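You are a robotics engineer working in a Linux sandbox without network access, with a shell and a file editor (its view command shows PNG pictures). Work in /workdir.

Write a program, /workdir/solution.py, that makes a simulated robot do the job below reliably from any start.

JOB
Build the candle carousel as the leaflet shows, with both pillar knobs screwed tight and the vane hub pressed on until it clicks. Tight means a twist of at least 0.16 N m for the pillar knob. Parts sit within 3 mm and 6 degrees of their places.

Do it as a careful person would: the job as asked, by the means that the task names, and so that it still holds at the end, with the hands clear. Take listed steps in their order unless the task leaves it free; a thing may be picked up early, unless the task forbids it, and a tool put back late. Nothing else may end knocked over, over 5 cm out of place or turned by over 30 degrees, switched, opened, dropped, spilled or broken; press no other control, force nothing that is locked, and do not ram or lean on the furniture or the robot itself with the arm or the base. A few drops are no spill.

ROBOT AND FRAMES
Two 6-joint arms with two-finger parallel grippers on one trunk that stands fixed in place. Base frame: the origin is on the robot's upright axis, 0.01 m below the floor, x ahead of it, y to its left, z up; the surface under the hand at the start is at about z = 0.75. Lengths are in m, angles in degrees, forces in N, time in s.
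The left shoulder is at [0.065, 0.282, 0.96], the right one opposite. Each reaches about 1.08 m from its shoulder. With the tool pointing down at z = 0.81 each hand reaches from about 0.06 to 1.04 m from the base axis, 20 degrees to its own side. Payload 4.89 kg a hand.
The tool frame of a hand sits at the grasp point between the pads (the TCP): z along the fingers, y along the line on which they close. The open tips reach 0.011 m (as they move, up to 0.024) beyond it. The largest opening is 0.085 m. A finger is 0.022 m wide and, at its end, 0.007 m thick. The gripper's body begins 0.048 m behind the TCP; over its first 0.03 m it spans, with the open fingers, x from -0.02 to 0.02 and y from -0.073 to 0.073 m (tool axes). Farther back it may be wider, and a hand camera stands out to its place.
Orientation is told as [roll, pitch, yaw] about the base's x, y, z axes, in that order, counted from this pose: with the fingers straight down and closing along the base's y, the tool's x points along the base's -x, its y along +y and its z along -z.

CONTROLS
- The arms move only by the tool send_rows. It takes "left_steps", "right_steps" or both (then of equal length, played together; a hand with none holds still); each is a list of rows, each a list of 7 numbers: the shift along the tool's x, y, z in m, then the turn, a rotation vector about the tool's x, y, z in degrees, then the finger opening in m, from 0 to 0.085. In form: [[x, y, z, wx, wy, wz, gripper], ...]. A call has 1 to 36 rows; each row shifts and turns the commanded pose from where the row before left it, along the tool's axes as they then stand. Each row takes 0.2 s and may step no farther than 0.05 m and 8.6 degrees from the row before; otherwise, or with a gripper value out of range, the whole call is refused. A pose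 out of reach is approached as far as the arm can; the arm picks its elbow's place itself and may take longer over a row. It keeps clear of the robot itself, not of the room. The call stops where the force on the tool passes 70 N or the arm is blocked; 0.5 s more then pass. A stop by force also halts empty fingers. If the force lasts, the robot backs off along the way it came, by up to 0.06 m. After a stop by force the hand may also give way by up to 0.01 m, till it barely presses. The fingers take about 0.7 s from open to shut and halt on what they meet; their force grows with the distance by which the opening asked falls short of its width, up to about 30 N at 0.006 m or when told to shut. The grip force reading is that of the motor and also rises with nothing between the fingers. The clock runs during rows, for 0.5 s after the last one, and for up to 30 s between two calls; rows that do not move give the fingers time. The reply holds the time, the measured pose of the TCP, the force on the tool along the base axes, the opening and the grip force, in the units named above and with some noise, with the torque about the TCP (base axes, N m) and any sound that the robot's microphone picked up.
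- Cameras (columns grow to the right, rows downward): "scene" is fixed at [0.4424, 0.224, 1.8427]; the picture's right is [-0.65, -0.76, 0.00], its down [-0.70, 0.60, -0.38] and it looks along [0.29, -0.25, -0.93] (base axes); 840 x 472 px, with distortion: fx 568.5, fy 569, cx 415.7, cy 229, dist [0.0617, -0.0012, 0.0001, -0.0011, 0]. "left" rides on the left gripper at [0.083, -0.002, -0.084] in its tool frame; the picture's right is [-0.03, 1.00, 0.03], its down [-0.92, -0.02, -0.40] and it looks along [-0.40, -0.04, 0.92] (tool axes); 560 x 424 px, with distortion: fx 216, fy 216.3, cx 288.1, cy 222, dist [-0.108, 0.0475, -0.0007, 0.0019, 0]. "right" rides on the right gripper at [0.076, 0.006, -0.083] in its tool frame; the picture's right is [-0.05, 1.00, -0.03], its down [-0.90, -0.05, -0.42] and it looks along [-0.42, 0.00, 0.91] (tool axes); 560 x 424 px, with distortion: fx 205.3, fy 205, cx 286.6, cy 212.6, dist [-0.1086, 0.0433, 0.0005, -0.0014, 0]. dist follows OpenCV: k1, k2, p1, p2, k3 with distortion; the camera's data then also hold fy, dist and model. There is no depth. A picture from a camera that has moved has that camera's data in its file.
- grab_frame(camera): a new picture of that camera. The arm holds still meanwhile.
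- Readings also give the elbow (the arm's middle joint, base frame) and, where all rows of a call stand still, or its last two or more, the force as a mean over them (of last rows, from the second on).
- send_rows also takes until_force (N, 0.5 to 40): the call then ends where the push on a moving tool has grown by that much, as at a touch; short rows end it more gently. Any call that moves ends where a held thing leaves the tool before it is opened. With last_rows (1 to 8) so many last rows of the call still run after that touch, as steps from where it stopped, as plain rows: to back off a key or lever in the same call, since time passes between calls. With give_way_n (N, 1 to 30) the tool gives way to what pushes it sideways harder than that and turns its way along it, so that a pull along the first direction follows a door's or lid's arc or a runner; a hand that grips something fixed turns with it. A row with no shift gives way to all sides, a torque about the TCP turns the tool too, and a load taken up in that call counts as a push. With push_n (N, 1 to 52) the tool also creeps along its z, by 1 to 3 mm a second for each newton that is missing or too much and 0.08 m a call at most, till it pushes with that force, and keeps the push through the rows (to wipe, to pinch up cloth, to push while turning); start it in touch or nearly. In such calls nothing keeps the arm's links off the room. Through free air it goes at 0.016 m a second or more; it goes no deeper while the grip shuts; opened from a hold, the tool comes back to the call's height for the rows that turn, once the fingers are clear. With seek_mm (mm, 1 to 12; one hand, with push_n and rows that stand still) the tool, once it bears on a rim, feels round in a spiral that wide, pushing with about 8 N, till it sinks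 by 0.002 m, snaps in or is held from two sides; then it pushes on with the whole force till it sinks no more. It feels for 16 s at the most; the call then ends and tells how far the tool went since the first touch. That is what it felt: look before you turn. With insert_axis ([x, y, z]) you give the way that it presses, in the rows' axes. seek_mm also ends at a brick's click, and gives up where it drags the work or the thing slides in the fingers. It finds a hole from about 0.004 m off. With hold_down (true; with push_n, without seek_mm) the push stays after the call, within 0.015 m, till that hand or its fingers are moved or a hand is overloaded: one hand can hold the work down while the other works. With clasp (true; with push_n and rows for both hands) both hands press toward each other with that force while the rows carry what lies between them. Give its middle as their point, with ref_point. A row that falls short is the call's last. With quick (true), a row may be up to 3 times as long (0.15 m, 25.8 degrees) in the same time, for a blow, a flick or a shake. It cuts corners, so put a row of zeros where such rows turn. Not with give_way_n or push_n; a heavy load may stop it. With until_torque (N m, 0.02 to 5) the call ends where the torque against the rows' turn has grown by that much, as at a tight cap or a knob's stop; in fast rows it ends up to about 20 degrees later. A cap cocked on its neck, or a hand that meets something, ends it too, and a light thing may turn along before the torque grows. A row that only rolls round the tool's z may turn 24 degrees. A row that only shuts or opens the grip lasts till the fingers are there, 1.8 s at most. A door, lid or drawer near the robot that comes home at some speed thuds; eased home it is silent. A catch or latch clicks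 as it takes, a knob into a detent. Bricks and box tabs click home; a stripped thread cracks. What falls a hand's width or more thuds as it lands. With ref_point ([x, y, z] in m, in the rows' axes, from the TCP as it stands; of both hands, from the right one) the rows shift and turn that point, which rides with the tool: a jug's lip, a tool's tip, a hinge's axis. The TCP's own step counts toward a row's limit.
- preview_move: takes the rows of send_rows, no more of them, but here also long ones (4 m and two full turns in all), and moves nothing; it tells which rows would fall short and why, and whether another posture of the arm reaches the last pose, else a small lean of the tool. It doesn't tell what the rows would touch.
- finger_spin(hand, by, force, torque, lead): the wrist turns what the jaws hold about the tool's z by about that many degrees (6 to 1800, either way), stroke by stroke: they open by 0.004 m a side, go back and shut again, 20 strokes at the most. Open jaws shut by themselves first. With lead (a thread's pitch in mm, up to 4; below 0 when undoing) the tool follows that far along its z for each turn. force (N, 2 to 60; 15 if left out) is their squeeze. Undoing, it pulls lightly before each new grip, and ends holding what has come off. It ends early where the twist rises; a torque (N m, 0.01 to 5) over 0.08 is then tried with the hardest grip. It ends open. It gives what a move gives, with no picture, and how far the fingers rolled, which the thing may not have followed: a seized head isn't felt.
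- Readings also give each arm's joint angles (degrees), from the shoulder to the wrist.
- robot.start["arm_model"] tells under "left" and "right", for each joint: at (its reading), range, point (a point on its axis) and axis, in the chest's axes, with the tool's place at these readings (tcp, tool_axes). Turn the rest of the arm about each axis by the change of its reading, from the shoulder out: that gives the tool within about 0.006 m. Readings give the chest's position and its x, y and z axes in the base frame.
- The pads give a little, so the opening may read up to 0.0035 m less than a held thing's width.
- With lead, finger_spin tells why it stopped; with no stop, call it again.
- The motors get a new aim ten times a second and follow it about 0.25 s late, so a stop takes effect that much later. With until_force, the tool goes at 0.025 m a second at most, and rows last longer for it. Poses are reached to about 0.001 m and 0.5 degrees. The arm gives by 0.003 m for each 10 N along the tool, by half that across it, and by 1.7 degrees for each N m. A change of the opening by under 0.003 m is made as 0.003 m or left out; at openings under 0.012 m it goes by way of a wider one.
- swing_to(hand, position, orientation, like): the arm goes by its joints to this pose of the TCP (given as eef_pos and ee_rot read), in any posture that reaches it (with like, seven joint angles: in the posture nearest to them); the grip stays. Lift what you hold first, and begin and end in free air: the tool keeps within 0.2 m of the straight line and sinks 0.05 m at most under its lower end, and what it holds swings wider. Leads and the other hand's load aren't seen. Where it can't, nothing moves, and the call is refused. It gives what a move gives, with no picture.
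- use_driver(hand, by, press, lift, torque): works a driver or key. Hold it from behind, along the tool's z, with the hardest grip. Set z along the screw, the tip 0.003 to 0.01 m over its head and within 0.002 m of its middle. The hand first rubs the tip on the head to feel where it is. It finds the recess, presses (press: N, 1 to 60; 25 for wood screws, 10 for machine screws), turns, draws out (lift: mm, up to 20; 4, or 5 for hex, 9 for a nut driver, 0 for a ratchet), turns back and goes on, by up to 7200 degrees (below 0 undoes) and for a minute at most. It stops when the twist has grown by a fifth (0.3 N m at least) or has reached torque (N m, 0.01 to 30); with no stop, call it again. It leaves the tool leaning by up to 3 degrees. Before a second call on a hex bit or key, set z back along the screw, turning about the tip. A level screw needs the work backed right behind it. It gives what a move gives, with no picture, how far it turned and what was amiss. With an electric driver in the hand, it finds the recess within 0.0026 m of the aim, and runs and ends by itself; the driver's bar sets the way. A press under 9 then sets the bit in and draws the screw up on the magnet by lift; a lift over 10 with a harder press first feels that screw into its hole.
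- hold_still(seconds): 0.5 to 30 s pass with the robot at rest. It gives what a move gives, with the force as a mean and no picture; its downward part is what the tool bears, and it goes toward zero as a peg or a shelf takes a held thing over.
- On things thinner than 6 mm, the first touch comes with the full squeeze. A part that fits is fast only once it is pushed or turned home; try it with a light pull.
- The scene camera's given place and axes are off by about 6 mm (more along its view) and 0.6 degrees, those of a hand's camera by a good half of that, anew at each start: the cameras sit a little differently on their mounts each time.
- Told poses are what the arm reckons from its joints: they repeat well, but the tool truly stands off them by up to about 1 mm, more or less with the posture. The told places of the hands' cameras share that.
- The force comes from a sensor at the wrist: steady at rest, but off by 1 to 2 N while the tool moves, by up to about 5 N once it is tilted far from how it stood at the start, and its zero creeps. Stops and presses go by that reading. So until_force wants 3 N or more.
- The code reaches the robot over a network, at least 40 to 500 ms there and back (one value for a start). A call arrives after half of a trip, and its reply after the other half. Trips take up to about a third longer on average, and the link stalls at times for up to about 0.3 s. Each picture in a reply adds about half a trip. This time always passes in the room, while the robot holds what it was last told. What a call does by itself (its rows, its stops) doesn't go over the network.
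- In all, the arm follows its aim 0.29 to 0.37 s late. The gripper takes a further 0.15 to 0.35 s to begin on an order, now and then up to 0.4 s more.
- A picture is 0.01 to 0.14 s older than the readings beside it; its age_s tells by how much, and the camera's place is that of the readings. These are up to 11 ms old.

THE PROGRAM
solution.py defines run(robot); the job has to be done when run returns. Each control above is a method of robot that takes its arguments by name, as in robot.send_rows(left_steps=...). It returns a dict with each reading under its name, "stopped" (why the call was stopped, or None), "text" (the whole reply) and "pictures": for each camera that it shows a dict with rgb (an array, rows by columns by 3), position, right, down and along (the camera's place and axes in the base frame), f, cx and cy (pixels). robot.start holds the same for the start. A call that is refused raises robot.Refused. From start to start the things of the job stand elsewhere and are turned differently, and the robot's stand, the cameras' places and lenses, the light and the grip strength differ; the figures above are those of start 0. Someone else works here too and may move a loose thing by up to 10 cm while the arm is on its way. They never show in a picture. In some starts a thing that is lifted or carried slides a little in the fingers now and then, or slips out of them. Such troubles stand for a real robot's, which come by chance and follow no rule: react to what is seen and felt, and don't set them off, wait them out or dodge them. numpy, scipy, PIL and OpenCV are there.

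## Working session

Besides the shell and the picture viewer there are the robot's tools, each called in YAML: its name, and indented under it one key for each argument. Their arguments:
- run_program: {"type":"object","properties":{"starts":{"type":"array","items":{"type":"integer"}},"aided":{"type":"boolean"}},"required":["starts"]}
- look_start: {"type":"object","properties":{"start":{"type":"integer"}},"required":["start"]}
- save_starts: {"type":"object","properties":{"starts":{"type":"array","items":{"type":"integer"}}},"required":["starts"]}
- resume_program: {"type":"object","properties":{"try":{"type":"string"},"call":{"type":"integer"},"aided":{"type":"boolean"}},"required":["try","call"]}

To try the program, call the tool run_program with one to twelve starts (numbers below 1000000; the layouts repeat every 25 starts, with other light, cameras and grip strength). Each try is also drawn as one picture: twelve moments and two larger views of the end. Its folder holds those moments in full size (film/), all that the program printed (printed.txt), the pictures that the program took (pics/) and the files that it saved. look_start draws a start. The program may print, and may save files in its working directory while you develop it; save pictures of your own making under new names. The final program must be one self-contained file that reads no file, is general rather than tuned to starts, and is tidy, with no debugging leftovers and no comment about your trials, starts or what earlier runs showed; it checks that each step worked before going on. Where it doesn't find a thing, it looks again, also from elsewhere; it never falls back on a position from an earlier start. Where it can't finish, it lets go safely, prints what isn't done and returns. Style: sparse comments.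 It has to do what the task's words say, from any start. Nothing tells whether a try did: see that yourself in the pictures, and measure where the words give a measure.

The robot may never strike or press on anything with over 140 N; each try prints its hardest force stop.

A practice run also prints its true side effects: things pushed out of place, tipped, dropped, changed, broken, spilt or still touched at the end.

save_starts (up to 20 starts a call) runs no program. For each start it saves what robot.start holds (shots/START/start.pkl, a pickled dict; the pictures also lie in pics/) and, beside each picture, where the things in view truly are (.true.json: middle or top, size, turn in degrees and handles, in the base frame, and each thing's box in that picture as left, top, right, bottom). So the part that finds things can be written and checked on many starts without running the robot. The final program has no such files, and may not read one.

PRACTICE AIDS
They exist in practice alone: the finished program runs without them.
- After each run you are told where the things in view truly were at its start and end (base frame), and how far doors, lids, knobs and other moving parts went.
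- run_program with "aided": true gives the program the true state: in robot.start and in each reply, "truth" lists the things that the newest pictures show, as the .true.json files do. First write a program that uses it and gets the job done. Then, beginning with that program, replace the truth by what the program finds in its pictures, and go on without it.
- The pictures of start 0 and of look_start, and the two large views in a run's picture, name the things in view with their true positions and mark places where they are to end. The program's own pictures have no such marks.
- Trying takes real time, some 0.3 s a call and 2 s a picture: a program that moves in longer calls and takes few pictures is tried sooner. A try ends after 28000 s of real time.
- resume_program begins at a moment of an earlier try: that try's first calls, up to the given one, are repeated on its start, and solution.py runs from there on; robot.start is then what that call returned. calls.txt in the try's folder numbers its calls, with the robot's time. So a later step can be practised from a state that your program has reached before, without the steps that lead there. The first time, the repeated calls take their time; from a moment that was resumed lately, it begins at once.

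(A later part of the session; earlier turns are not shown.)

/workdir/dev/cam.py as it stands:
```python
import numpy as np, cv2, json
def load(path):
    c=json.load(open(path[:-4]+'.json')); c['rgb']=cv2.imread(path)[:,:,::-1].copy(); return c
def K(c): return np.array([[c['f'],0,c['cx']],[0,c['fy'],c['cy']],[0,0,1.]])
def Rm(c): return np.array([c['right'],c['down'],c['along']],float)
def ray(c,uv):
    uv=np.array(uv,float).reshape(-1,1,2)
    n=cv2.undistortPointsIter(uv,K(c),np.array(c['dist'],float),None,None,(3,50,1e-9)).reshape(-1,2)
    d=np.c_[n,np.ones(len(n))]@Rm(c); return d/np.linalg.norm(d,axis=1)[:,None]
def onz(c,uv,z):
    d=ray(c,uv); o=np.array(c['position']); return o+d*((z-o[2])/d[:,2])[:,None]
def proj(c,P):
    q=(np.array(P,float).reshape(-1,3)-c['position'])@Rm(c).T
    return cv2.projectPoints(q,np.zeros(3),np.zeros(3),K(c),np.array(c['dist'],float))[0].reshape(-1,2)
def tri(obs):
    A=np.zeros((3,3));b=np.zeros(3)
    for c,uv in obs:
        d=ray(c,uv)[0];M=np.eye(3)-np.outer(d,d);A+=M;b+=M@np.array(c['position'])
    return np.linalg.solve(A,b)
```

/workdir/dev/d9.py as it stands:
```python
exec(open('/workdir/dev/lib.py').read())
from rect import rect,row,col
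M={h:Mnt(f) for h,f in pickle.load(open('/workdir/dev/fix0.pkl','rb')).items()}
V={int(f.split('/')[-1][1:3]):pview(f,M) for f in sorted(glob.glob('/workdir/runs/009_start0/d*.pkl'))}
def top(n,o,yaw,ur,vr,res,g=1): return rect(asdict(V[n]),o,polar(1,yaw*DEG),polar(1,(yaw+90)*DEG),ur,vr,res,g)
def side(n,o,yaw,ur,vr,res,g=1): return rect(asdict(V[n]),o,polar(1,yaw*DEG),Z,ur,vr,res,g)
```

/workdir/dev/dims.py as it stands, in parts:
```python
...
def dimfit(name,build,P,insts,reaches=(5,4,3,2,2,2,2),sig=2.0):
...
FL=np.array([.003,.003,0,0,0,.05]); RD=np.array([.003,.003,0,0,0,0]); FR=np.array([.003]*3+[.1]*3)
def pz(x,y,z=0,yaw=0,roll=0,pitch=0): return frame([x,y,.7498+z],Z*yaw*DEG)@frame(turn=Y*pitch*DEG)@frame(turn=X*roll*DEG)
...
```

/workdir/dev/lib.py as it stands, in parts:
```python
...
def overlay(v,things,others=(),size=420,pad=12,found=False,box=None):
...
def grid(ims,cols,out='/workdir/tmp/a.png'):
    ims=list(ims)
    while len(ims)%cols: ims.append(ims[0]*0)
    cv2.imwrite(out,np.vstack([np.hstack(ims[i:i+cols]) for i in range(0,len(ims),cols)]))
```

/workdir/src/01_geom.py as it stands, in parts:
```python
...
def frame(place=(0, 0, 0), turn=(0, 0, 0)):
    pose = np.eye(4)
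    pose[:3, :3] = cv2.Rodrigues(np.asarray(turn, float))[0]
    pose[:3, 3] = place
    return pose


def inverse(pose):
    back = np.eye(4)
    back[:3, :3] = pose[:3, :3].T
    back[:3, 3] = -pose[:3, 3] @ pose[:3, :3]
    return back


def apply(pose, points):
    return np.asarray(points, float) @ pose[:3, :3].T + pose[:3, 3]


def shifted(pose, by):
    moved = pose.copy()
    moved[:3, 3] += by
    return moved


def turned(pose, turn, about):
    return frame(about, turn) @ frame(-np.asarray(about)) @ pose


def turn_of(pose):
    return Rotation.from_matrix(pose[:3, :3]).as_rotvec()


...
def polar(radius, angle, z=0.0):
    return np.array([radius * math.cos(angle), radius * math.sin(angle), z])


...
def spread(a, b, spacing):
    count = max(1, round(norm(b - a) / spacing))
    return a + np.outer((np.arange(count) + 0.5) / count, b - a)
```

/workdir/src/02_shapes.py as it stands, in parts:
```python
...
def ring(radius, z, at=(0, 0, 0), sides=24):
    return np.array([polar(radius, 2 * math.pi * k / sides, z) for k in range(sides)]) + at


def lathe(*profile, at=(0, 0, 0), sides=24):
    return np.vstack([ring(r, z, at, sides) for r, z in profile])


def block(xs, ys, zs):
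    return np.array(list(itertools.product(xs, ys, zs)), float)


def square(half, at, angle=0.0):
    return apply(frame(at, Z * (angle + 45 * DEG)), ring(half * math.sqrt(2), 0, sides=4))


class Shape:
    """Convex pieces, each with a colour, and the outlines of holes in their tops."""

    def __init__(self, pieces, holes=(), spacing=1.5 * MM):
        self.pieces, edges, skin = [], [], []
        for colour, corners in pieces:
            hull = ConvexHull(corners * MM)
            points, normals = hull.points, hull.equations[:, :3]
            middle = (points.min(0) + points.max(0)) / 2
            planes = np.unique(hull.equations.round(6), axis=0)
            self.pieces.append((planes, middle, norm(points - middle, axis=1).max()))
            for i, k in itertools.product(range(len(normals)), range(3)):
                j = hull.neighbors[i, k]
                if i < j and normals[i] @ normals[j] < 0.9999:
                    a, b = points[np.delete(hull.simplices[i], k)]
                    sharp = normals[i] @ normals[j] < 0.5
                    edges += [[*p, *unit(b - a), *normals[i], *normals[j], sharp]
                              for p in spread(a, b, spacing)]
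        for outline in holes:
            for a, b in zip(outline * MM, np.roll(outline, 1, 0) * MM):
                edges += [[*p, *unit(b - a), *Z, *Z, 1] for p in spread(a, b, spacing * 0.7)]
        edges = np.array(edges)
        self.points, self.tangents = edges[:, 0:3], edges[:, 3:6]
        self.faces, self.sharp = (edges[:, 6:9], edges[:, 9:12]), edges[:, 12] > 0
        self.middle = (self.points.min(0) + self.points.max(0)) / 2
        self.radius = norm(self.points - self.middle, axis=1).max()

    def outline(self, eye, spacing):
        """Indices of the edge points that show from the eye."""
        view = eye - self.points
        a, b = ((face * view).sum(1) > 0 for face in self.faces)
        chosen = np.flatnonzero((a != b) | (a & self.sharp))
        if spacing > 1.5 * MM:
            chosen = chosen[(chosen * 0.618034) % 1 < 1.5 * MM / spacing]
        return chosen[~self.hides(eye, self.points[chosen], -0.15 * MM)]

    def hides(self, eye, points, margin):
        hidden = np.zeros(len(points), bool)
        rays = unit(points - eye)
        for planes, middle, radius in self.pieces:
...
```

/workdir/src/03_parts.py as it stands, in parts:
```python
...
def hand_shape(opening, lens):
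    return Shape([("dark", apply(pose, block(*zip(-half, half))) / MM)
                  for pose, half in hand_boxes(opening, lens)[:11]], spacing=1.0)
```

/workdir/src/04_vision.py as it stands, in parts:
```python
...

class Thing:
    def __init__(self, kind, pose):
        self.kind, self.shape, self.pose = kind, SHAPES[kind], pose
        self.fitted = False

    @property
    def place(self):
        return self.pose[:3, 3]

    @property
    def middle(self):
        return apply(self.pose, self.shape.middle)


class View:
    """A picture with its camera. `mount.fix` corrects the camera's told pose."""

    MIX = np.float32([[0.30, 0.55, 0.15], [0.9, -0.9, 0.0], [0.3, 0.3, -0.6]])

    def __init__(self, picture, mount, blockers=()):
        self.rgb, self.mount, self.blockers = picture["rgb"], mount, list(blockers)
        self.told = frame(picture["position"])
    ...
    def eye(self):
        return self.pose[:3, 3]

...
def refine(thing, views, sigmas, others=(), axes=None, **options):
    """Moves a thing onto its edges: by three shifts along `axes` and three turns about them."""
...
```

```bash
cd /workdir && cat shots/*/pics/*scene.true.json shots/*/*scene.true.json 2>/dev/null | grep -o '"name": "[^"]*"' | sort | uniq -c; python3 -c "
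from PIL import Image
for i in range(3): print(Image.open(f'/workdir/tmp/o{i}.png').size)"; cat dev/ortho.py | head -30
```

```text
     27 "name": "carousel base"
     54 "name": "cream tealight"
     27 "name": "crossbar"
     54 "name": "fir tree"
     54 "name": "pillar"
     27 "name": "snowman"
     27 "name": "turntable"
    162 "name": "vane"
(1800, 1023)
(1800, 1023)
(1800, 1023)
from cam import *
import pickle
def truth(s):
    seen={}
    for c in ['scene','left','right']:
        for t in json.load(open(f'/workdir/shots/{s}/pics/000_{c}.true.json'))['things']:
            seen[(t['name'],tuple(t['centre']))]=t
    return list(seen.values())
if __name__=='__main__':
  ims=[]
  for s in range(27):
    c=load(f'../shots/{s}/pics/000_scene.png'); T=truth(s)
    b=[t for t in T if t['name']=='carousel base'][0]; z=b['foot_top_z'][0]
    X,Y=np.meshgrid(np.arange(1.3,.45,-.0025),np.arange(.7,-.8,-.0025),indexing='ij')
    uv=proj(c,np.c_[X.ravel(),Y.ravel(),np.full(X.size,z)]).astype(np.float32).reshape(*X.shape,2)
    im=cv2.remap(c['rgb'],uv,None,cv2.INTER_CUBIC)[:,:,::-1].copy(); cv2.putText(im,str(s),(5,25),0,1,(0,255,255),2); ims.append(im)
    d=pickle.load(open(f'../shots/{s}/start.pkl','rb'))
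    tt=[t for t in T if t['name']=='turntable']
    print(s,z,b['centre'][:2],b['yaw'],'tt',[(t['centre'][:2],round(t['foot_top_z'][0]-z,3),t['tilt']) for t in tt],'vanes',[(t['tilt'],round(t['centre'][2]-z,3)) for t in T if t['name']=='vane'],[ (t['name'],t['tilt']) for t in T if t['tilt']>2 and t['name'] not in('vane',)], set(t['name'] for t in T)-{'carousel base','turntable','snowman','fir tree','pillar','crossbar','vane','cream tealight'})
    print('     ',d['left_eef_pos'],d['left_ee_rot'],d['right_eef_pos'],d['right_ee_rot'],c['position'],c['f'],d['pictures']['left']['f'],d['pictures']['right']['f'])
  for k in range(3):
    cv2.imwrite(f'../tmp/o{k}.png',np.vstack([np.hstack(ims[9*k+3*i:9*k+3*i+3]) for i in range(3)]))
```

View /workdir/tmp/o0.png

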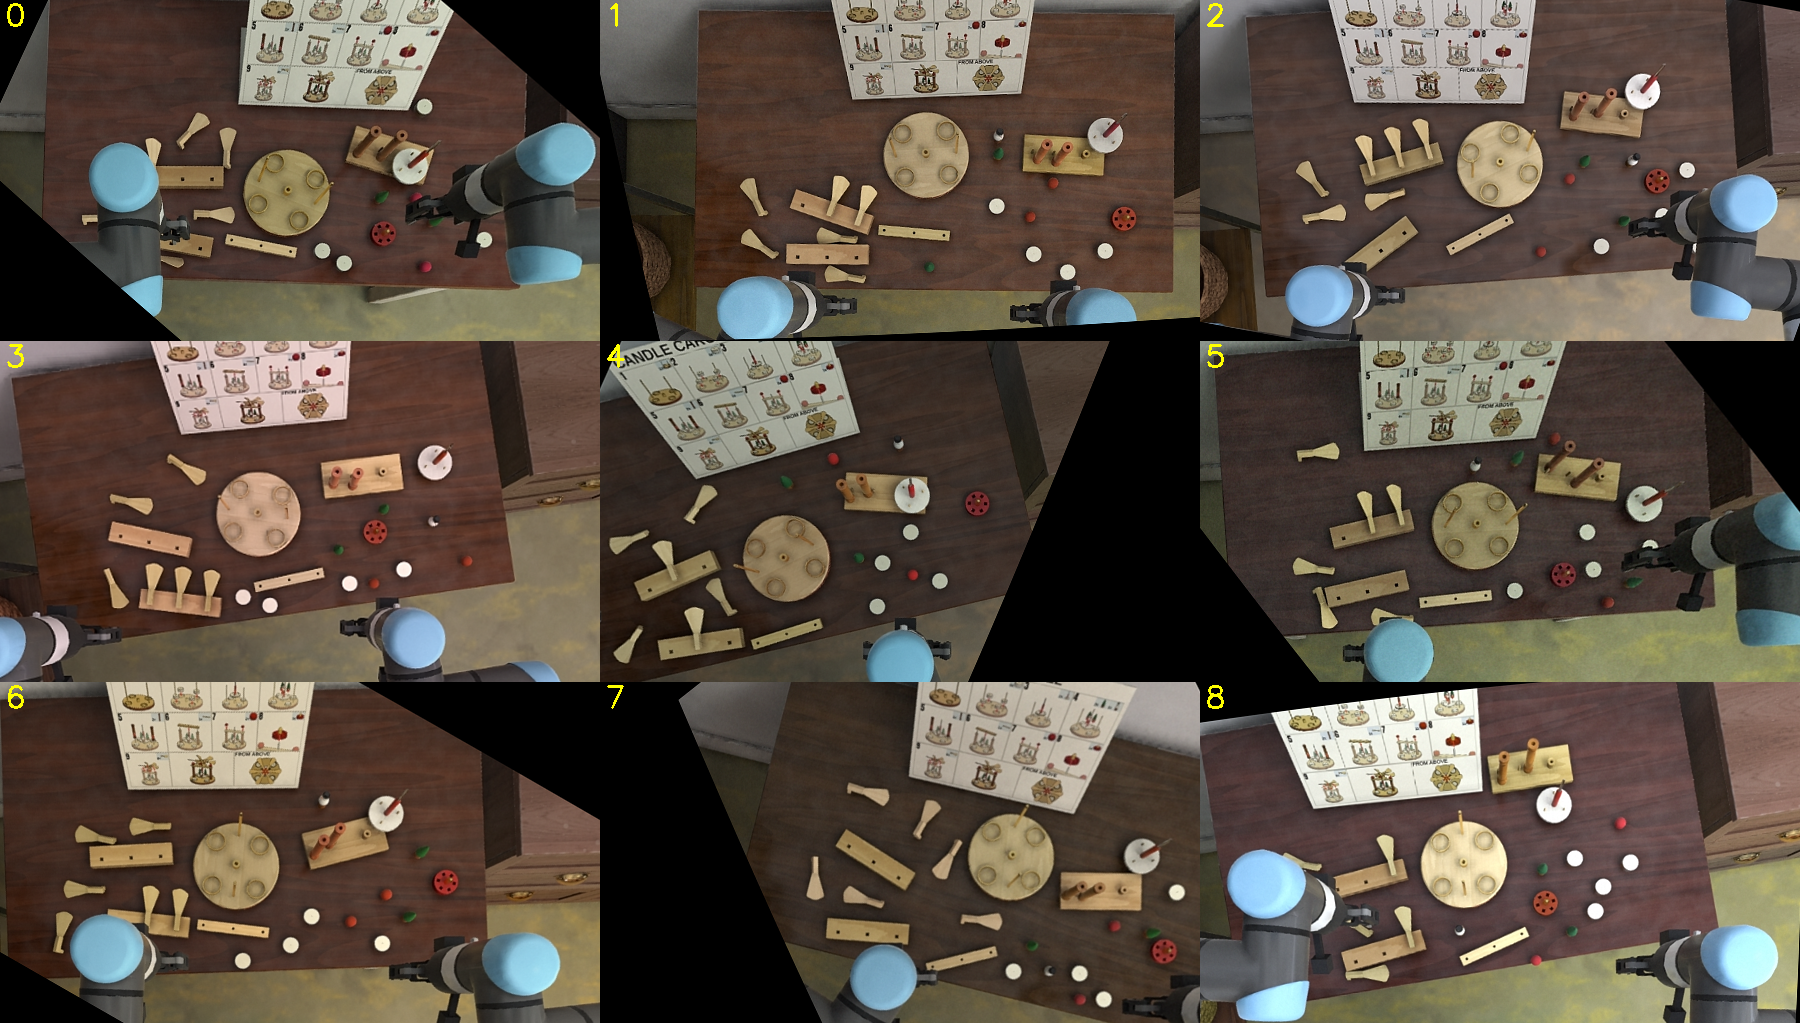

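```bash
cd /workdir/dev && cat > q.py <<'E'
exec(open('dims.py').read().split("if __name__")[0])
ims=[]
T=dimfit('rack',rack,dict(x0=-25,x1=25,l=100,h=18,s=4,d=72),[(pz(.847,.254,0,0),range(44,51),FL)],reaches=(10,8,6,4,3,2,2,2,2)); ims+=[overlay(V[n],T,size=450) for n in(45,47)]
def stand(p): return Shape([('w',block((-p.w,p.w),(-p.l,p.l),(0,p.h)))])
T=dimfit('stand',stand,dict(w=45,l=102,h=12),[(pz(.9,-.27,0,-17),range(62,69),FL*2)],reaches=(14,12,10,8,6,4,3,2,2,2,2)); ims+=[overlay(V[n],T,size=450) for n in(62,63,64,65,66,68)]
grid(ims,4)
a=cv2.imread('../tmp/a.png')
im=cv2.imread('../runs/011_start0/pics/015_left.png')[::-1,::-1]
b=[cv2.resize(im[y:y+75,x:x+75],(450,450),interpolation=cv2.INTER_CUBIC) for x,y in((185,250),(235,95),(275,130))]
im=cv2.imread('../runs/011_start0/pics/147_left.png')[::-1,::-1]; b.append(cv2.resize(im[190:265,255:330],(450,450),interpolation=cv2.INTER_CUBIC))
cv2.imwrite('../tmp/a.png',np.vstack([a,np.hstack(b)]))
E
python3 q.py
```

```text
rack {'x0': -25.73, 'x1': 32.03, 'l': 99.66, 'h': 20.2, 's': 4.17, 'd': 72.19}
    [0.8468 0.2545 0.7498] [ 0.   0.  -0.1] 0.57
stand {'w': 44.76, 'l': 99.91, 'h': 10.85}
    [ 0.91   -0.2565  0.7498] [  0.    0.  -17.2] 0.64
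```

View /workdir/tmp/a.png

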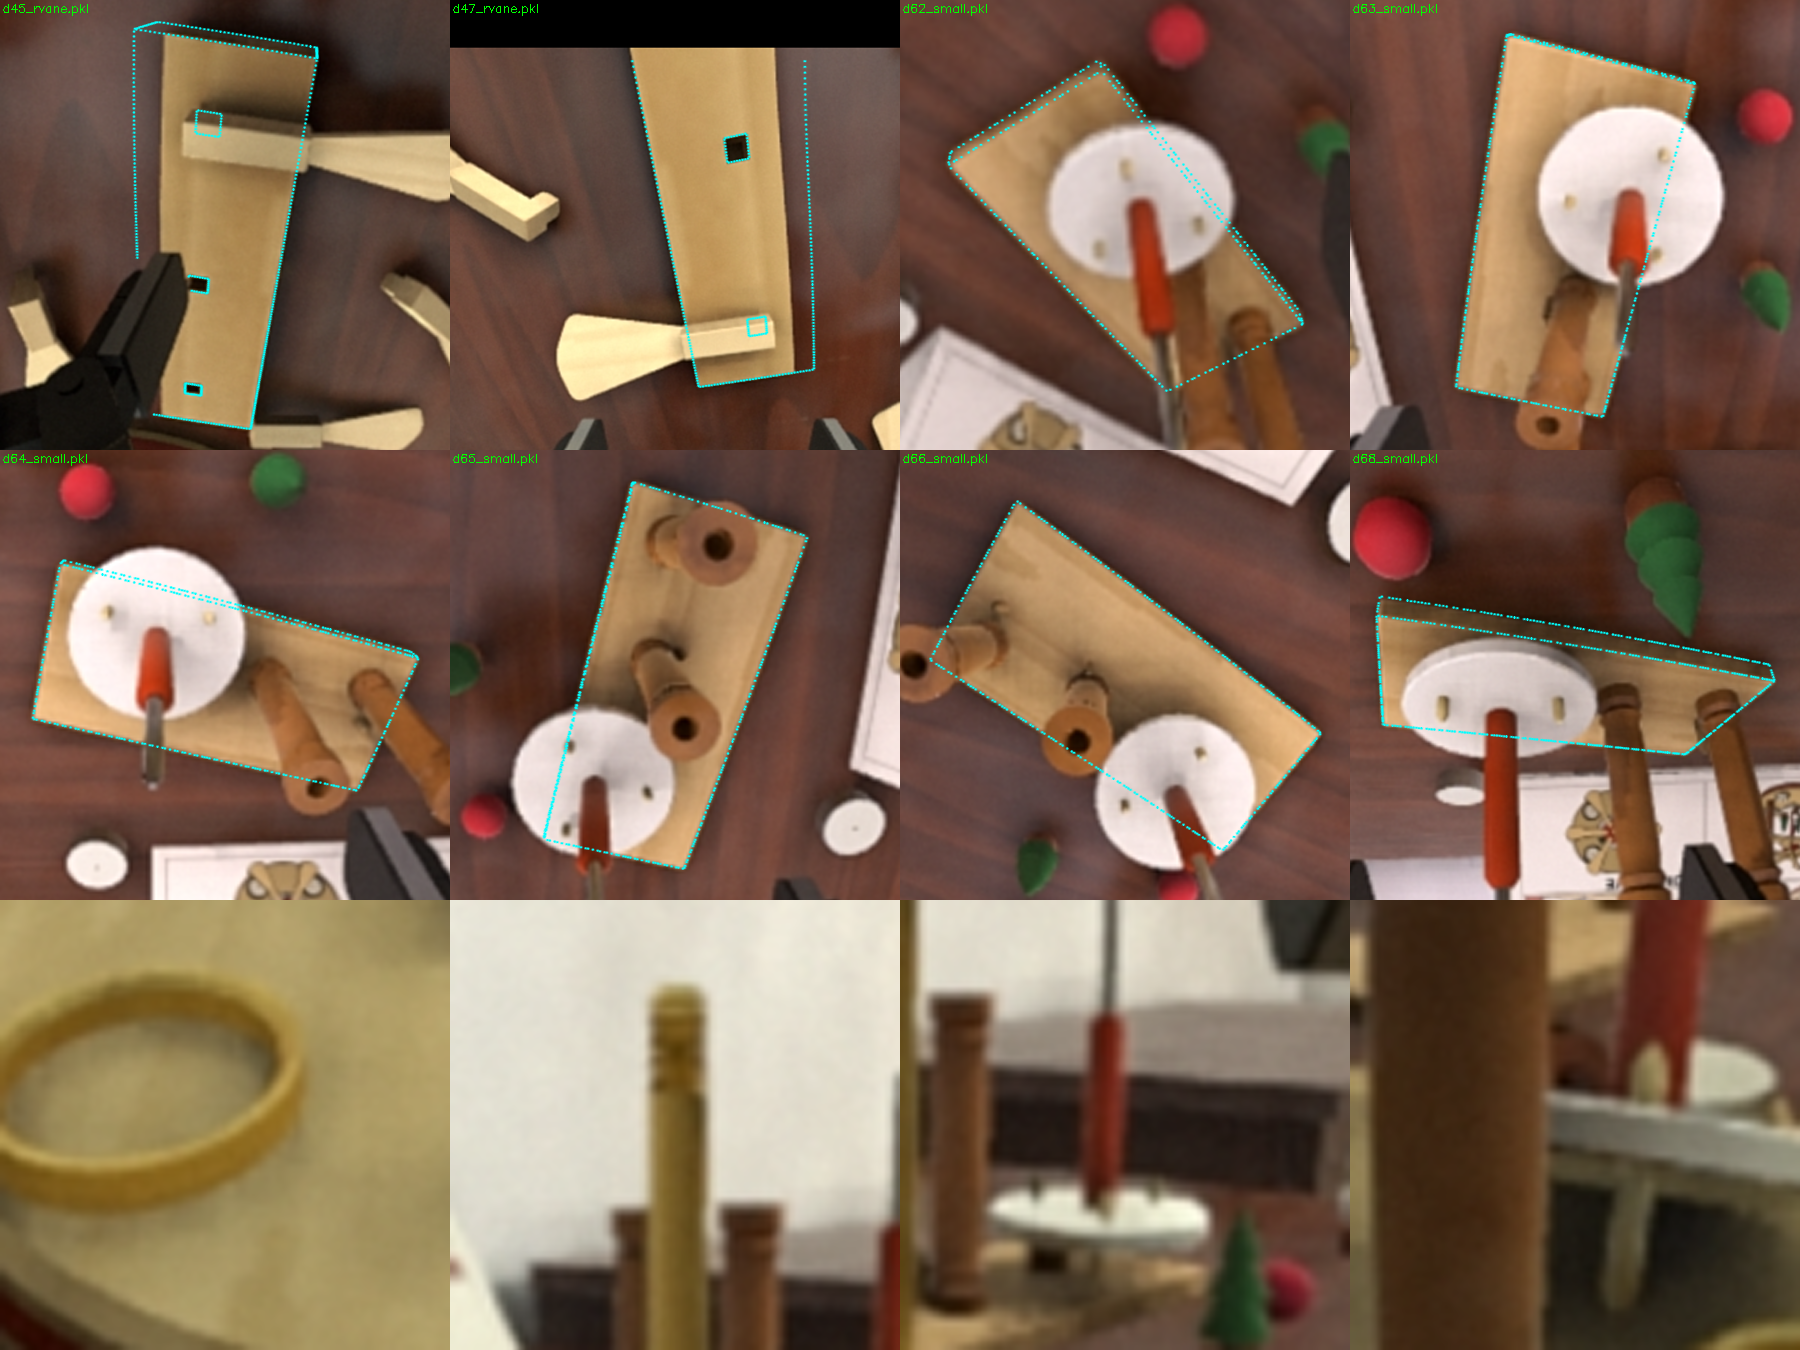

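```bash
cd /workdir && python3 - <<'E'
s=open('src/02_shapes.py').read()
s=s.replace('''class Shape:
    """Convex pieces, each with a colour, and the outlines of holes in their tops."""
''','''def thin(points, spacing):
    return np.unique(np.floor(points / spacing), axis=0, return_index=True)[1]


class Shape:
    """Convex pieces, each with a colour, and the outlines of holes in their tops."""
''')
s=s.replace('''                              for p in spread(a, b, spacing)]
        for outline''','''                              for p in spread(a, b, spacing)]
            triangles = points[hull.simplices]
            areas = norm(np.cross(triangles[:, 1] - triangles[:, 0], triangles[:, 2] - triangles[:, 0]), axis=1)
            chosen = random.choice(len(areas), round(hull.area / spacing ** 2), p=areas / areas.sum())
            dots = (triangles[chosen] * random.dirichlet((1, 1, 1), len(chosen))[..., None]).sum(1)
            skin.append(np.column_stack([dots, normals[chosen], np.full(len(chosen), colour)]))
        for outline''')
s=s.replace('''        self.pieces, edges, skin = [], [], []
''','''        self.pieces, edges, skin = [], [], []
        random = np.random.default_rng(0)
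''')
s=s.replace('''        self.radius = norm(self.points - self.middle, axis=1).max()
''','''        self.radius = norm(self.points - self.middle, axis=1).max()
        skin = random.permutation(np.vstack(skin))
        skin = skin[thin(skin[:, :3], 3 * MM)]
        skin = random.permutation(skin[~self.contains(skin[:, :3] + 0.2 * MM * skin[:, 3:6])])
        self.skin, self.normals, self.colours = skin[:, :3], skin[:, 3:6], skin[:, 6].astype(int)
        self.cloud = np.vstack([self.points[thin(self.points, 4 * MM)], self.skin[thin(self.skin, 9 * MM)]])

    def contains(self, points, margin=0.0):
        inside = np.zeros(len(points), bool)
        for planes, middle, radius in self.pieces:
            near = np.flatnonzero(norm(points - middle, axis=1) < radius + margin)
            inside[near] |= (points[near] @ planes[:, :3].T + planes[:, 3] < margin).all(1)
        return inside
''')
open('src/02_shapes.py','w').write(s)
s=open('src/03_parts.py').read()
s='''

OTHER, WOOD, WHITE, RED, GREEN, BROWN, BLACK, BRASS = range(8)
CUPS = [polar(75, (45 + 90 * k) * DEG, 22) for k in range(4)]
RODS = [polar(74, 180 * k * DEG) for k in range(2)]
PEGS = [polar(27, 120 * k * DEG, 29) for k in range(3)]
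BLADE = np.vstack([block([x], (-half, half), (-0.4, 0.4))
                   for x, half in ((34, 7.2), (86.6, 21.1), (91.4, 18.8), (97.7, 4.5))])
SHAPES = {
    "base": Shape(
        [(WOOD, lathe((105, 17), (105, 19.5), (103.2, 22), sides=72)), (BRASS, lathe((9, 22), (9, 40)))]
        + [(BRASS, lathe((3, 22), (3, 154.5), (2, 156), at=rod, sides=12)) for rod in RODS],
        [ring(21.3, 6, cup) for cup in CUPS] + [ring(4, 40)]),
    "tealight": Shape([(WHITE, lathe((19, 0), (19, 16), sides=36))]),
    "turntable": Shape(
        [(WHITE, lathe((42, 23), (42, 29), sides=48)), (RED, lathe((6.4, 29), (6.9, 80), (6.6, 104))),
         (OTHER, lathe((2.8, 104), (2.8, 152), (1, 158), sides=12)),
         (BRASS, lathe((1.5, 0), (3, 3), (3, 23), sides=12))]
        + [(BRASS, lathe((2.3, 0), (2.3, 8), (1.5, 10.3), at=peg, sides=12)) for peg in PEGS]),
    "tree": Shape(
        [(BROWN, lathe((10.3, 0), (10.3, 17))), (GREEN, lathe((12.4, 17), (6.9, 30.7))),
         (GREEN, lathe((10.4, 30.7), (4.7, 44))), (GREEN, lathe((7.4, 44), (0.5, 60)))]),
    "snowman": Shape(
        [(BROWN, lathe((10.3, 0), (10.3, 17))),
         (WHITE, lathe((9.3, 17), (11.3, 20), (12.1, 25), (10.3, 31), (4.8, 37))),
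         (WHITE, lathe((5, 37), (8.6, 40.5), (9, 45), (6.8, 49.5), (5, 50.2))),
         (BLACK, lathe((8.9, 50.2), (8.9, 51.7))), (BLACK, lathe((5.4, 51.7), (5.4, 60)))]),
    "pillar": Shape(
        [(BROWN, lathe((12, 0), (12, 7.8), (9.5, 10.8))), (BROWN, lathe((9.5, 10.8), (10, 56), (9.5, 101.2))),
         (BROWN, lathe((9.5, 101.2), (12, 104.2), (12, 112)))], [ring(4.4, 112, sides=12)]),
    "crossbar": Shape(
        [(WOOD, block((-88.2, 88.2), (-12.2, 12.2), (0, 12)))],
        [ring(3.3, 12, at, 12) for at in RODS + [(0, 0, 0)]]),
    "knob": Shape([(RED, lathe((8.8, 0), (12.6, 5.5), (12.7, 11), (11.5, 16), (8.6, 19.5), (3.5, 22)))]),
    "hub": Shape(
        [(RED, lathe((29.2, 0), (29.2, 14.7), sides=36)), (BRASS, lathe((7, 14.7), (7, 32.7), (3, 39)))],
        [square(3.95, polar(20, 60 * k * DEG, 14.7), 60 * k * DEG) for k in range(6)]),
    "vane": Shape(
        [(WOOD, block((-5.2, 34), (-5.9, 5.9), (0, 11.8))),
         (WOOD, np.vstack([square(half, Z * z) for half, z in ((3.9, 0), (3.9, -9.3), (2.7, -11.3))])),
         (WOOD, apply(frame(Z * 6, X * 32 * DEG), BLADE))]),
    "rack": Shape([(WOOD, block((-23, 23), (-100, 100), (0, 20)))],
                  [square(4.1, (-9, y, 20)) for y in (-72, 0, 72)]),
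    "stand": Shape([(WOOD, block((-45, 45), (-100, 100), (0, 12)))]),
}
'''+s.replace('("dark",','(BLACK,')
open('src/03_parts.py','w').write(s)
s=open('src/04_vision.py').read()
a=s.index('class Thing'); b=s.index('    @property\n    def place')
s=s[:a]+'''class Thing:
    """A part. Its pose rides with its parent: the hand or the part that bears it."""

    def __init__(self, kind, pose):
        self.kind, self.shape = kind, SHAPES[kind]
        self.parent, self.local = None, pose

    @property
    def pose(self):
        return self.parent.pose @ self.local if self.parent else self.local

    @pose.setter
    def pose(self, pose):
        self.local = inverse(self.parent.pose) @ pose if self.parent else pose

    def attach(self, parent):
        pose = self.pose
        self.parent = parent
        self.pose = pose

'''+s[b:]
open('src/04_vision.py','w').write(s)
E
cat > src/06_arm.py <<'E'


# -------------------------------------------------------------------- arms

DOWN = frame(turn=Y * math.pi)
SHOULDER = np.array([0.06, -0.42, 0.96])
UPPER, FORE, OFFSET, WRIST, HAND = 0.425, 0.392, 0.134, 0.1, 0.242
LIMITS = np.radians([[-80, -60, 14, -50, 20, -168], [80, 100, 150, 250, 160, 168]])
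WIDE = 0.085


def tool_pose(place, yaw=0.0, tilt=0.0, roll=0.0):
    """Fingers down, then tilted forward (away from the camera) and turned about the vertical."""
    return frame(place, Z * yaw) @ frame(turn=-Y * tilt) @ frame(turn=X * roll) @ DOWN


def between(a, b, share):
    turn = turn_of(b @ inverse(a)) * share
    return shifted(turned(a, turn, a[:3, 3]), (b[:3, 3] - a[:3, 3]) * share)


def gap(a, b):
    return norm(a[:3, 3] - b[:3, 3]), norm(turn_of(b @ inverse(a)))


def line(a, b, step, turn=7 * DEG):
    distance, angle = gap(a, b)
    count = max(1, math.ceil(distance / step), math.ceil(angle / turn))
    return [between(a, b, (k + 1) / count) for k in range(count)]


class Arm:
    """One arm: its kinematics (the left mirrors the right), its readings and the pose it was last told."""

    def __init__(self, robot, side):
        self.robot, self.side = robot, side
        self.mirror = np.array([1, 1 if side == "right" else -1, 1])
        self.root = SHOULDER * self.mirror
        self.read(robot.start)
        self.aim, self.grip, self.held = self.pose, min(self.opening, WIDE), None
        self.fix = np.eye(4)
        self.bracket = inverse(self.pose) @ View(self.picture(), self).told

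    @property
    def lens(self):
        return self.bracket @ self.fix

    def read(self, reply):
        roll, pitch, yaw = np.radians(reply[self.side + "_ee_rot"])
        self.pose = tool_pose(reply[self.side + "_eef_pos"], yaw, -pitch, roll)
        self.force = np.array(reply[self.side + "_wrist_force"])
        self.torque = np.array(reply[self.side + "_ft_torque"])
        self.opening, self.stopped, self.text = reply[self.side + "_opening"], reply["stopped"], reply["text"]

    def picture(self):
        return self.robot.grab_frame(camera=self.side)["pictures"][self.side]

    def joints(self, pose):
        """The six joint angles for a tool pose, or None where it is out of reach."""
        x, _, z, place = pose[:3].T * self.mirror
        wx, wy, wz = place - SHOULDER - HAND * z
        if math.hypot(wx, wy) < 0.3:
            return None
        pan = math.atan2(wy, wx) - math.asin(OFFSET / math.hypot(wx, wy))
        c, s = math.cos(pan), math.sin(pan)
        out, across = c * z[0] + s * z[1], c * z[1] - s * z[0]
        slope = math.atan2(out, -z[2])
        u, v = c * wx + s * wy - WRIST * math.cos(slope), wz - WRIST * math.sin(slope)
        cosine = (u * u + v * v - UPPER ** 2 - FORE ** 2) / (2 * UPPER * FORE)
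        if abs(cosine) > 1:
            return None
        elbow = math.acos(cosine)
        lift = math.atan2(u, v) - math.atan2(FORE * math.sin(elbow), UPPER + FORE * cosine)
        link = np.array([c * math.cos(slope), s * math.cos(slope), math.sin(slope)])
        roll = math.atan2(link @ (pose[:3, 1] * self.mirror) * self.mirror[1], -link @ x)
        angles = np.array([pan, lift, elbow, lift + elbow + slope, math.acos(across), roll])
        return angles if (angles > LIMITS[0]).all() and (angles < LIMITS[1]).all() else None

    def forward(self, angles):
        """The tool pose at these joint angles, and the links as balls (x, y, z, radius)."""
        pan, lift, elbow, pitch, bend, roll = angles
        out, side = polar(1, pan), polar(1, pan + math.pi / 2)
        slope = pitch - lift - elbow
        link = math.cos(slope) * out + math.sin(slope) * Z
        under = math.sin(slope) * out - math.cos(slope) * Z
        knee = SHOULDER + UPPER * (math.sin(lift) * out + math.cos(lift) * Z)
        end = knee + FORE * (math.sin(lift + elbow) * out + math.cos(lift + elbow) * Z)
        cross = end + OFFSET * side
        wrist = cross + WRIST * link
        z = math.cos(bend) * side + math.sin(bend) * under
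        flank = math.sin(bend) * side - math.cos(bend) * under
        x = math.sin(roll) * flank - math.cos(roll) * link
        y = math.cos(roll) * flank + math.sin(roll) * link
        pose = np.eye(4)
        pose[:3] = (np.array([x, y * self.mirror[1], z, wrist + HAND * z]) * self.mirror).T
        limbs = ((SHOULDER + OFFSET * side, knee + OFFSET * side, 0.065, 6), (knee, knee + 0.15 * side, 0.07, 3),
                 (knee, end, 0.05, 8), (end - 0.025 * side, cross, 0.05, 5),
                 (cross - 0.03 * link, wrist, 0.05, 4), (wrist - 0.03 * z, wrist + 0.09 * z, 0.048, 5))
        balls = [[*(a + (b - a) * k / (count - 1)) * self.mirror, radius]
                 for a, b, radius, count in limbs for k in range(count)]
        return pose, np.array(balls)

    def follow(self, poses, **options):
        """Sends one row for each pose. Returns whether the arm went through without a stop."""
        for first in range(0, len(poses), 36):
            chunk = [self.aim] + poses[first:first + 36]
            steps = [inverse(a) @ b for a, b in zip(chunk, chunk[1:])]
            rows = [[*step[:3, 3].tolist(), *np.degrees(turn_of(step)).tolist(), float(self.grip)] for step in steps]
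            self.read(self.robot.send_rows(**{self.side + "_steps": rows}, **options))
            self.aim = chunk[-1]
            if set(options) - {"until_force"} or self.stopped and "on the row's line" not in self.stopped:
                self.aim = self.pose
            elif self.stopped:
                way = chunk[-1][:3, 3] - chunk[0][:3, 3]
                self.aim = between(chunk[0], chunk[-1], (self.pose[:3, 3] - chunk[0][:3, 3]) @ way / (way @ way))
            if self.stopped:
                return False
        return True

    def move(self, pose, step=0.02, **options):
        return self.follow(line(self.aim, pose, step), **options)

    def shift(self, by, step=0.02, **options):
        return self.move(shifted(self.aim, by), step, **options)

    def set_grip(self, opening):
        self.grip = min(opening, WIDE)
        self.follow([self.aim] * 2)

    def trim(self, point, place):
        """Brings a point of the tool over a place. Turning about the wrist is finer than shifting."""
        for _ in range(3):
            miss = (place - apply(self.pose, point)) * (1, 1, 0)
            if norm(miss) < 0.35 * MM:
                break
            wrist = apply(self.aim, -Z * HAND)
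            lever = apply(self.aim, point) - wrist
            self.move(turned(self.aim, np.cross(lever, miss) / (lever @ lever), wrist))
E
cat > dev/exp.py <<'E'

import pickle, time
np.set_printoptions(precision=4,suppress=True,linewidth=200)
TZ=.7498
def pz(x,y,z=0,yaw=0,roll=0,pitch=0): return frame([x,y,TZ+z],Z*yaw*DEG)@frame(turn=Y*pitch*DEG)@frame(turn=X*roll*DEG)
def eul(p): return Rotation.from_matrix(p[:3,:3]).as_euler('xyz',degrees=True).round(1)
def setup(robot):
    A=[Arm(robot,h) for h in('right','left')]; F=pickle.load(open('/workdir/dev/fix0.pkl','rb'))
    for a in A: a.fix=F[a.side]
    return A
def look(a): return View(a.picture(),a,[(hand_shape(a.opening,a.lens),a.pose)])
def show(a,tag=''):
    snd=[l for l in a.text.split('\n') if not l.startswith(('left','right','chest','t:','stopped in row'))]
    print(tag,a.pose[:3,3],'F',a.force,a.torque,'g',a.opening,(a.stopped or '')[28:80],snd or '',flush=True)
def up(a,h): return shifted(a,Z*(TZ+h-a[2,3]))
def jgo(a,goal):
    qa,qb=a.joints(a.aim),a.joints(goal); assert qa is not None and qb is not None,(a.aim,goal)
    n=1
    while 1:
        ps=[a.aim]+[a.forward(qa+(qb-qa)*(k+1)/n)[0] for k in range(n)]; g=np.array([gap(p,q) for p,q in zip(ps,ps[1:])]).max(0)
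        if g[0]<.04 and g[1]<8.3*DEG: break
        n+=1
    a.follow(ps[1:])
def over(a,goal,h=.26):
    if a.aim[2,3]<TZ+h: a.move(up(a.aim,h),.03)
    jgo(a,up(goal,h))
def aimat(a,target,dist,yaw,tilt):
    R=tool_pose((0,0,0),yaw*DEG,tilt*DEG); return shifted(R,target-apply(R@a.lens,Z*dist))
FL=[.003,.003,0,0,0,.05]; RD=[.003,.003,0,0,0,0]
def pick(a,t,G,g,sig=RD,h=.26):
    a.grip=g; over(a,t.pose@G,h); a.move(shifted(t.pose@G,Z*.05),.03); p=t.place.copy(); print(t.kind,'fit',round(refine(t,[look(a)],sig),2),(t.place-p)/MM)
    a.move(t.pose@G,.012); a.trim(np.zeros(3),(t.pose@G)[:3,3]); a.set_grip(0); t.attach(a); t.local[1,3]=0; show(a,'pick'); a.shift(Z*.02,.01)
def hover(a,t,goal,h):
    g=shifted(goal,Z*h); a.move(g@inverse(t.local)); a.trim(t.local[:3,3],g[:3,3])
def prof(a,t,goal,z0,z1,dz=.001,fmax=12):
    F0=a.force; s=f'{t.kind} {((t.place-goal[:3,3])/MM).round(1)}: '
    for z in np.arange(z0-dz,z1-1e-6,-dz):
        a.shift(-Z*dz); F=a.force-F0; s+=f'{(t.place[2]-goal[2,3])*1e3:.1f}:{F[2]:.1f}'+(f'({F[0]:.0f},{F[1]:.0f})' if np.hypot(*F[:2])>1.8 else '')+(' CLICK' if 'click' in a.text else '')+' '
        if norm(F)>fmax: break
    print(s,flush=True)
def leave(a,t,g): t.attach(None); a.set_grip(g); a.shift(-a.aim[:3,2]*.05,.015)
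def Gr(t,h,yaw,tilt): return inverse(t.pose)@tool_pose(t.place+Z*h,yaw*DEG,tilt*DEG)
E
cat > dev/mk.sh <<'E'
#!/bin/sh
cd /workdir; cat src/0[1-6]*.py dev/exp.py - > solution.py
E
chmod +x dev/mk.sh
cd dev && cat > q.py <<'E'
import time; t0=time.time()
exec(open('lib.py').read()); print(time.time()-t0,{k:(len(s.points),len(s.skin),len(s.cloud)) for k,s in SHAPES.items()})
class R:
    start=pickle.load(open('../shots/0/start.pkl','rb'))
    def grab_frame(s,camera): return s.start
for h in('left','right'):
    a=Arm(R(),h); print(np.degrees(a.joints(a.pose)))
    for p in(tool_pose((.8,0,.8),1,.3,.2),tool_pose((.7,.1,.9),-2,-.3,.1)): q=a.joints(p); print(np.degrees(q),abs(a.forward(q)[0]-p).max())
t0=time.time(); hand_shape(.03,a.lens); print(time.time()-t0)
E
python3 q.py
./mk.sh <<'E'
def run(robot):
    a,l=setup(robot)
    B=Thing('base',pz(.8142,-.0005,0,-111.7)); a.grip=.035; G=Gr(B,.048,23,0); over(a,B.pose@G,.22); a.move(B.pose@G); a.trim(np.zeros(3),B.place); a.set_grip(0); B.attach(a)
    a.shift(Z*.01,.005); a.move(turned(a.aim,Z*50.7*DEG,B.place)); a.shift(-Z*.015,until_force=8); B.attach(None); B.pose=pz(*B.place[:2],0,-61); a.set_grip(.035); a.shift(Z*.15)
    jgo(l,aimat(l,B.place+Z*.09,.24,-30,45)); print(refine(B,[look(a),look(l)],FL),B.place,eul(B.pose))
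    T=Thing('turntable',pz(.8706,-.2913,.012,-6.4)); pick(a,T,Gr(T,.109,29,20),.03,FL,.3)
    goal=pz(*B.place[:2],.022,-6.4-24.6); over(a,goal@inverse(T.local),.31); hover(a,T,goal,.024); a.shift(-Z*.03,until_force=5); print('turn',(T.place-goal[:3,3])/MM); leave(a,T,.03)
    def seeT(): r=refine(T,[look(a),look(l)],[0,0,0,.05,.05,.3],[B]+done,axes=frame(T.place)); print('   T',round(r,2),eul(T.pose),flush=True)
    T.pose=goal; done=[]; seeT()
    for t,k,yaw in((Thing('tree',pz(.8022,-.2306)),2,29),(Thing('tree',pz(.745,-.3621)),0,100),(Thing('snowman',pz(.7894,-.451)),1,-42)):
        pick(a,t,Gr(t,.028,29,25),.045)
        goal=frame(apply(T.pose,PEGS[k]*MM),Z*(yaw-29)*DEG); 
        if k!=2: a.move(up(a.aim,.26)); a.shift(-Z*.23); a.shift(-Z*.01,until_force=4); leave(a,t,.04); break
        over(a,shifted(goal,polar(-.02,29*DEG))@inverse(t.local)); hover(a,t,goal,.014); look(l); prof(a,t,goal,.014,-.004,fmax=5); look(l); leave(a,t,.034); t.attach(T); done.append(t); seeT()
    for p,k in((pz(.9133,-.1752,.012),0),(pz(.904,-.2326,.012),1)):
        t=Thing('pillar',p); pick(a,t,Gr(t,.085,29,15),.04,h=.28)
        goal=frame(apply(B.pose,(RODS[k]+Z*22)*MM)); over(a,goal@inverse(t.local),.28); hover(a,t,goal,.139); look(a); look(l)
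        a.shift(-Z*.013,until_force=4); show(a,'in')
        if k: a.shift(-Z*.135,.005,until_force=8,give_way_n=2)
        else: a.shift(-Z*.135,until_force=8)
        show(a,'down'); print('pillar',(t.place-goal[:3,3])/MM); leave(a,t,.04); done.append(t)
    a.move(up(a.aim,.26)); seeT(); print(refine(B,[look(a),look(l)],FL,done+[T]),B.place,eul(B.pose))
E
```

```text
0.6995527744293213 {'base': (4680, 8551, 2120), 'tealight': (540, 447, 204), 'turntable': (2892, 1878, 798), 'tree': (1320, 442, 336), 'snowman': (1608, 496, 354), 'pillar': (2280, 965, 760), 'crossbar': (640, 1708, 388), 'knob': (672, 251, 179), 'hub': (1248, 982, 404), 'vane': (496, 531, 209), 'rack': (804, 2924, 634), 'stand': (804, 5761, 821)}
[ -2.1255  10.9287  89.2379 100.1666  90.      -2.1255]
[ 25.6338  70.8275  27.3848  88.4252 108.1726  86.2361] 2.220446049250313e-16
[ 21.41    34.8562  84.2745 126.0882 106.7412 -95.0732] 3.3306690738754696e-16
[  4.8579  22.1623  83.6782 105.8405  90.       4.8579]
[ 14.817   56.429   60.394  121.6729  69.9942 -43.3604] 1.6653345369377348e-16
[ 28.0492  42.9628  72.8277 132.9934  84.314  144.3681] 3.885780586188048e-16
0.007467508316040039
```

run_program:
  starts: [0]
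  aided: true

```text
start 0: the program crashed; ended at 23 s after 14 calls; force stops 0; side effects: none; picture: runs/013_start0/film.png
truly, at the start (base frame, m): carousel base middle [0.814, 0.0, 0.828], turned -112.0 degrees; turntable middle [0.871, -0.291, 0.841], turned -156.0 degrees; snowman middle [0.79, -0.451, 0.78], turned 172.0 degrees; fir tree middle [0.803, -0.23, 0.78], turned -24.0 degrees; fir tree middle [0.745, -0.362, 0.78], turned -88.0 degrees; pillar middle [0.913, -0.175, 0.818], turned 172.0 degrees; pillar middle [0.904, -0.233, 0.818], turned -43.0 degrees; crossbar middle [0.686, 0.061, 0.756], turned -101.0 degrees; vane middle [0.753, 0.45, 0.756], turned -86.0 degrees; vane middle [0.651, 0.302, 0.761], turned -105.0 degrees; vane middle [0.762, 0.176, 0.756], turned -90.0 degrees; vane middle [0.893, 0.326, 0.772], turned 0.0 degrees; vane middle [0.972, 0.23, 0.756], turned -41.0 degrees; vane middle [0.93, 0.143, 0.756], turned -3.0 degrees; cream tealight middle [0.7, -0.485, 0.758], turned -44.0 degrees; cream tealight middle [1.027, -0.339, 0.758], turned -135.0 degrees
truly, at the end (base frame, m): carousel base middle [0.815, -0.001, 0.828], turned -61.0 degrees; turntable middle [0.871, -0.291, 0.841], turned -156.0 degrees; snowman middle [0.79, -0.451, 0.78], turned 172.0 degrees; fir tree middle [0.803, -0.23, 0.78], turned -24.0 degrees; fir tree middle [0.745, -0.362, 0.78], turned -88.0 degrees; pillar middle [0.913, -0.175, 0.818], turned 172.0 degrees; pillar middle [0.904, -0.233, 0.818], turned -43.0 degrees; crossbar middle [0.686, 0.061, 0.756], turned -101.0 degrees; vane middle [0.753, 0.45, 0.756], turned -86.0 degrees; vane middle [0.651, 0.302, 0.761], turned -105.0 degrees; vane middle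 [0.762, 0.176, 0.756], turned -90.0 degrees; vane middle [0.893, 0.326, 0.772], turned 0.0 degrees; vane middle [0.972, 0.23, 0.756], turned -41.0 degrees; vane middle [0.93, 0.143, 0.756], turned -3.0 degrees; cream tealight middle [0.7, -0.485, 0.758], turned -44.0 degrees; cream tealight middle [1.027, -0.339, 0.758], turned -135.0 degrees
0.7158827859307454 [ 0.8147 -0.0007  0.7498] [  0.    0.  -61.4]
Traceback (most recent call last):
  File "solution.py", line 628, in run
    T=Thing('turntable',pz(.8706,-.2913,.012,-6.4)); pick(a,T,Gr(T,.109,29,20),.03,FL,.3)
                                                     ~~~~^^^^^^^^^^^^^^^^^^^^^^^^^^^^^^^^
  File "solution.py", line 611, in pick
    a.grip=g; over(a,t.pose@G,h); a.move(shifted(t.pose@G,Z*.05),.03); p=t.place.copy(); print(t.kind,'fit',round(refine(t,[look(a)],sig),2),(t.place-p)/MM)
              ~~~~^^^^^^^^^^^^^^
  File "solution.py", line 606, in over
    jgo(a,up(goal,h))
    ~~~^^^^^^^^^^^^^^
  File "solution.py", line 597, in jgo
    qa,qb=a.joints(a.aim),a.joints(goal); assert qa is not None and qb is not None,(a.aim,goal)
                                                 ^^^^^^^^^^^^^^^^^^^^^^^^^^^^^^^^^
AssertionError: (array([[-0.2807, -0.9598,  0.    ,  0.814 ],
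       [-0.9598,  0.2807,  0.    , -0.0003],
       [-0.    ,  0.    , -1.    ,  1.0498],
       [ 0.    ,  0.    ,  0.    ,  1.    ]]), array([[-0.8219, -0.4848,  0.2991,  0.8706],
       [-0.4556,  0.8746,  0.1658, -0.2913],
       [-0.342 ,  0.    , -0.9397,  1.0498],
       [ 0.    ,  0.    ,  0.    ,  1.    ]]))
```

```bash
cd /workdir && python3 - <<'E'
for f in('dev/exp.py','solution.py'):
    s=open(f).read()
    s=s.replace('''    if a.aim[2,3]<TZ+h: a.move(up(a.aim,h),.03)
    jgo(a,up(goal,h))''','''    def hi(p):
        z=h
        while a.joints(up(p,z)) is None and z>0: z-=.005
        return up(p,z)
    if a.aim[2,3]<TZ+h: a.move(hi(a.aim),.03)
    jgo(a,hi(goal))''')
    open(f,'w').write(s)
E
```

```text
(no output)
```

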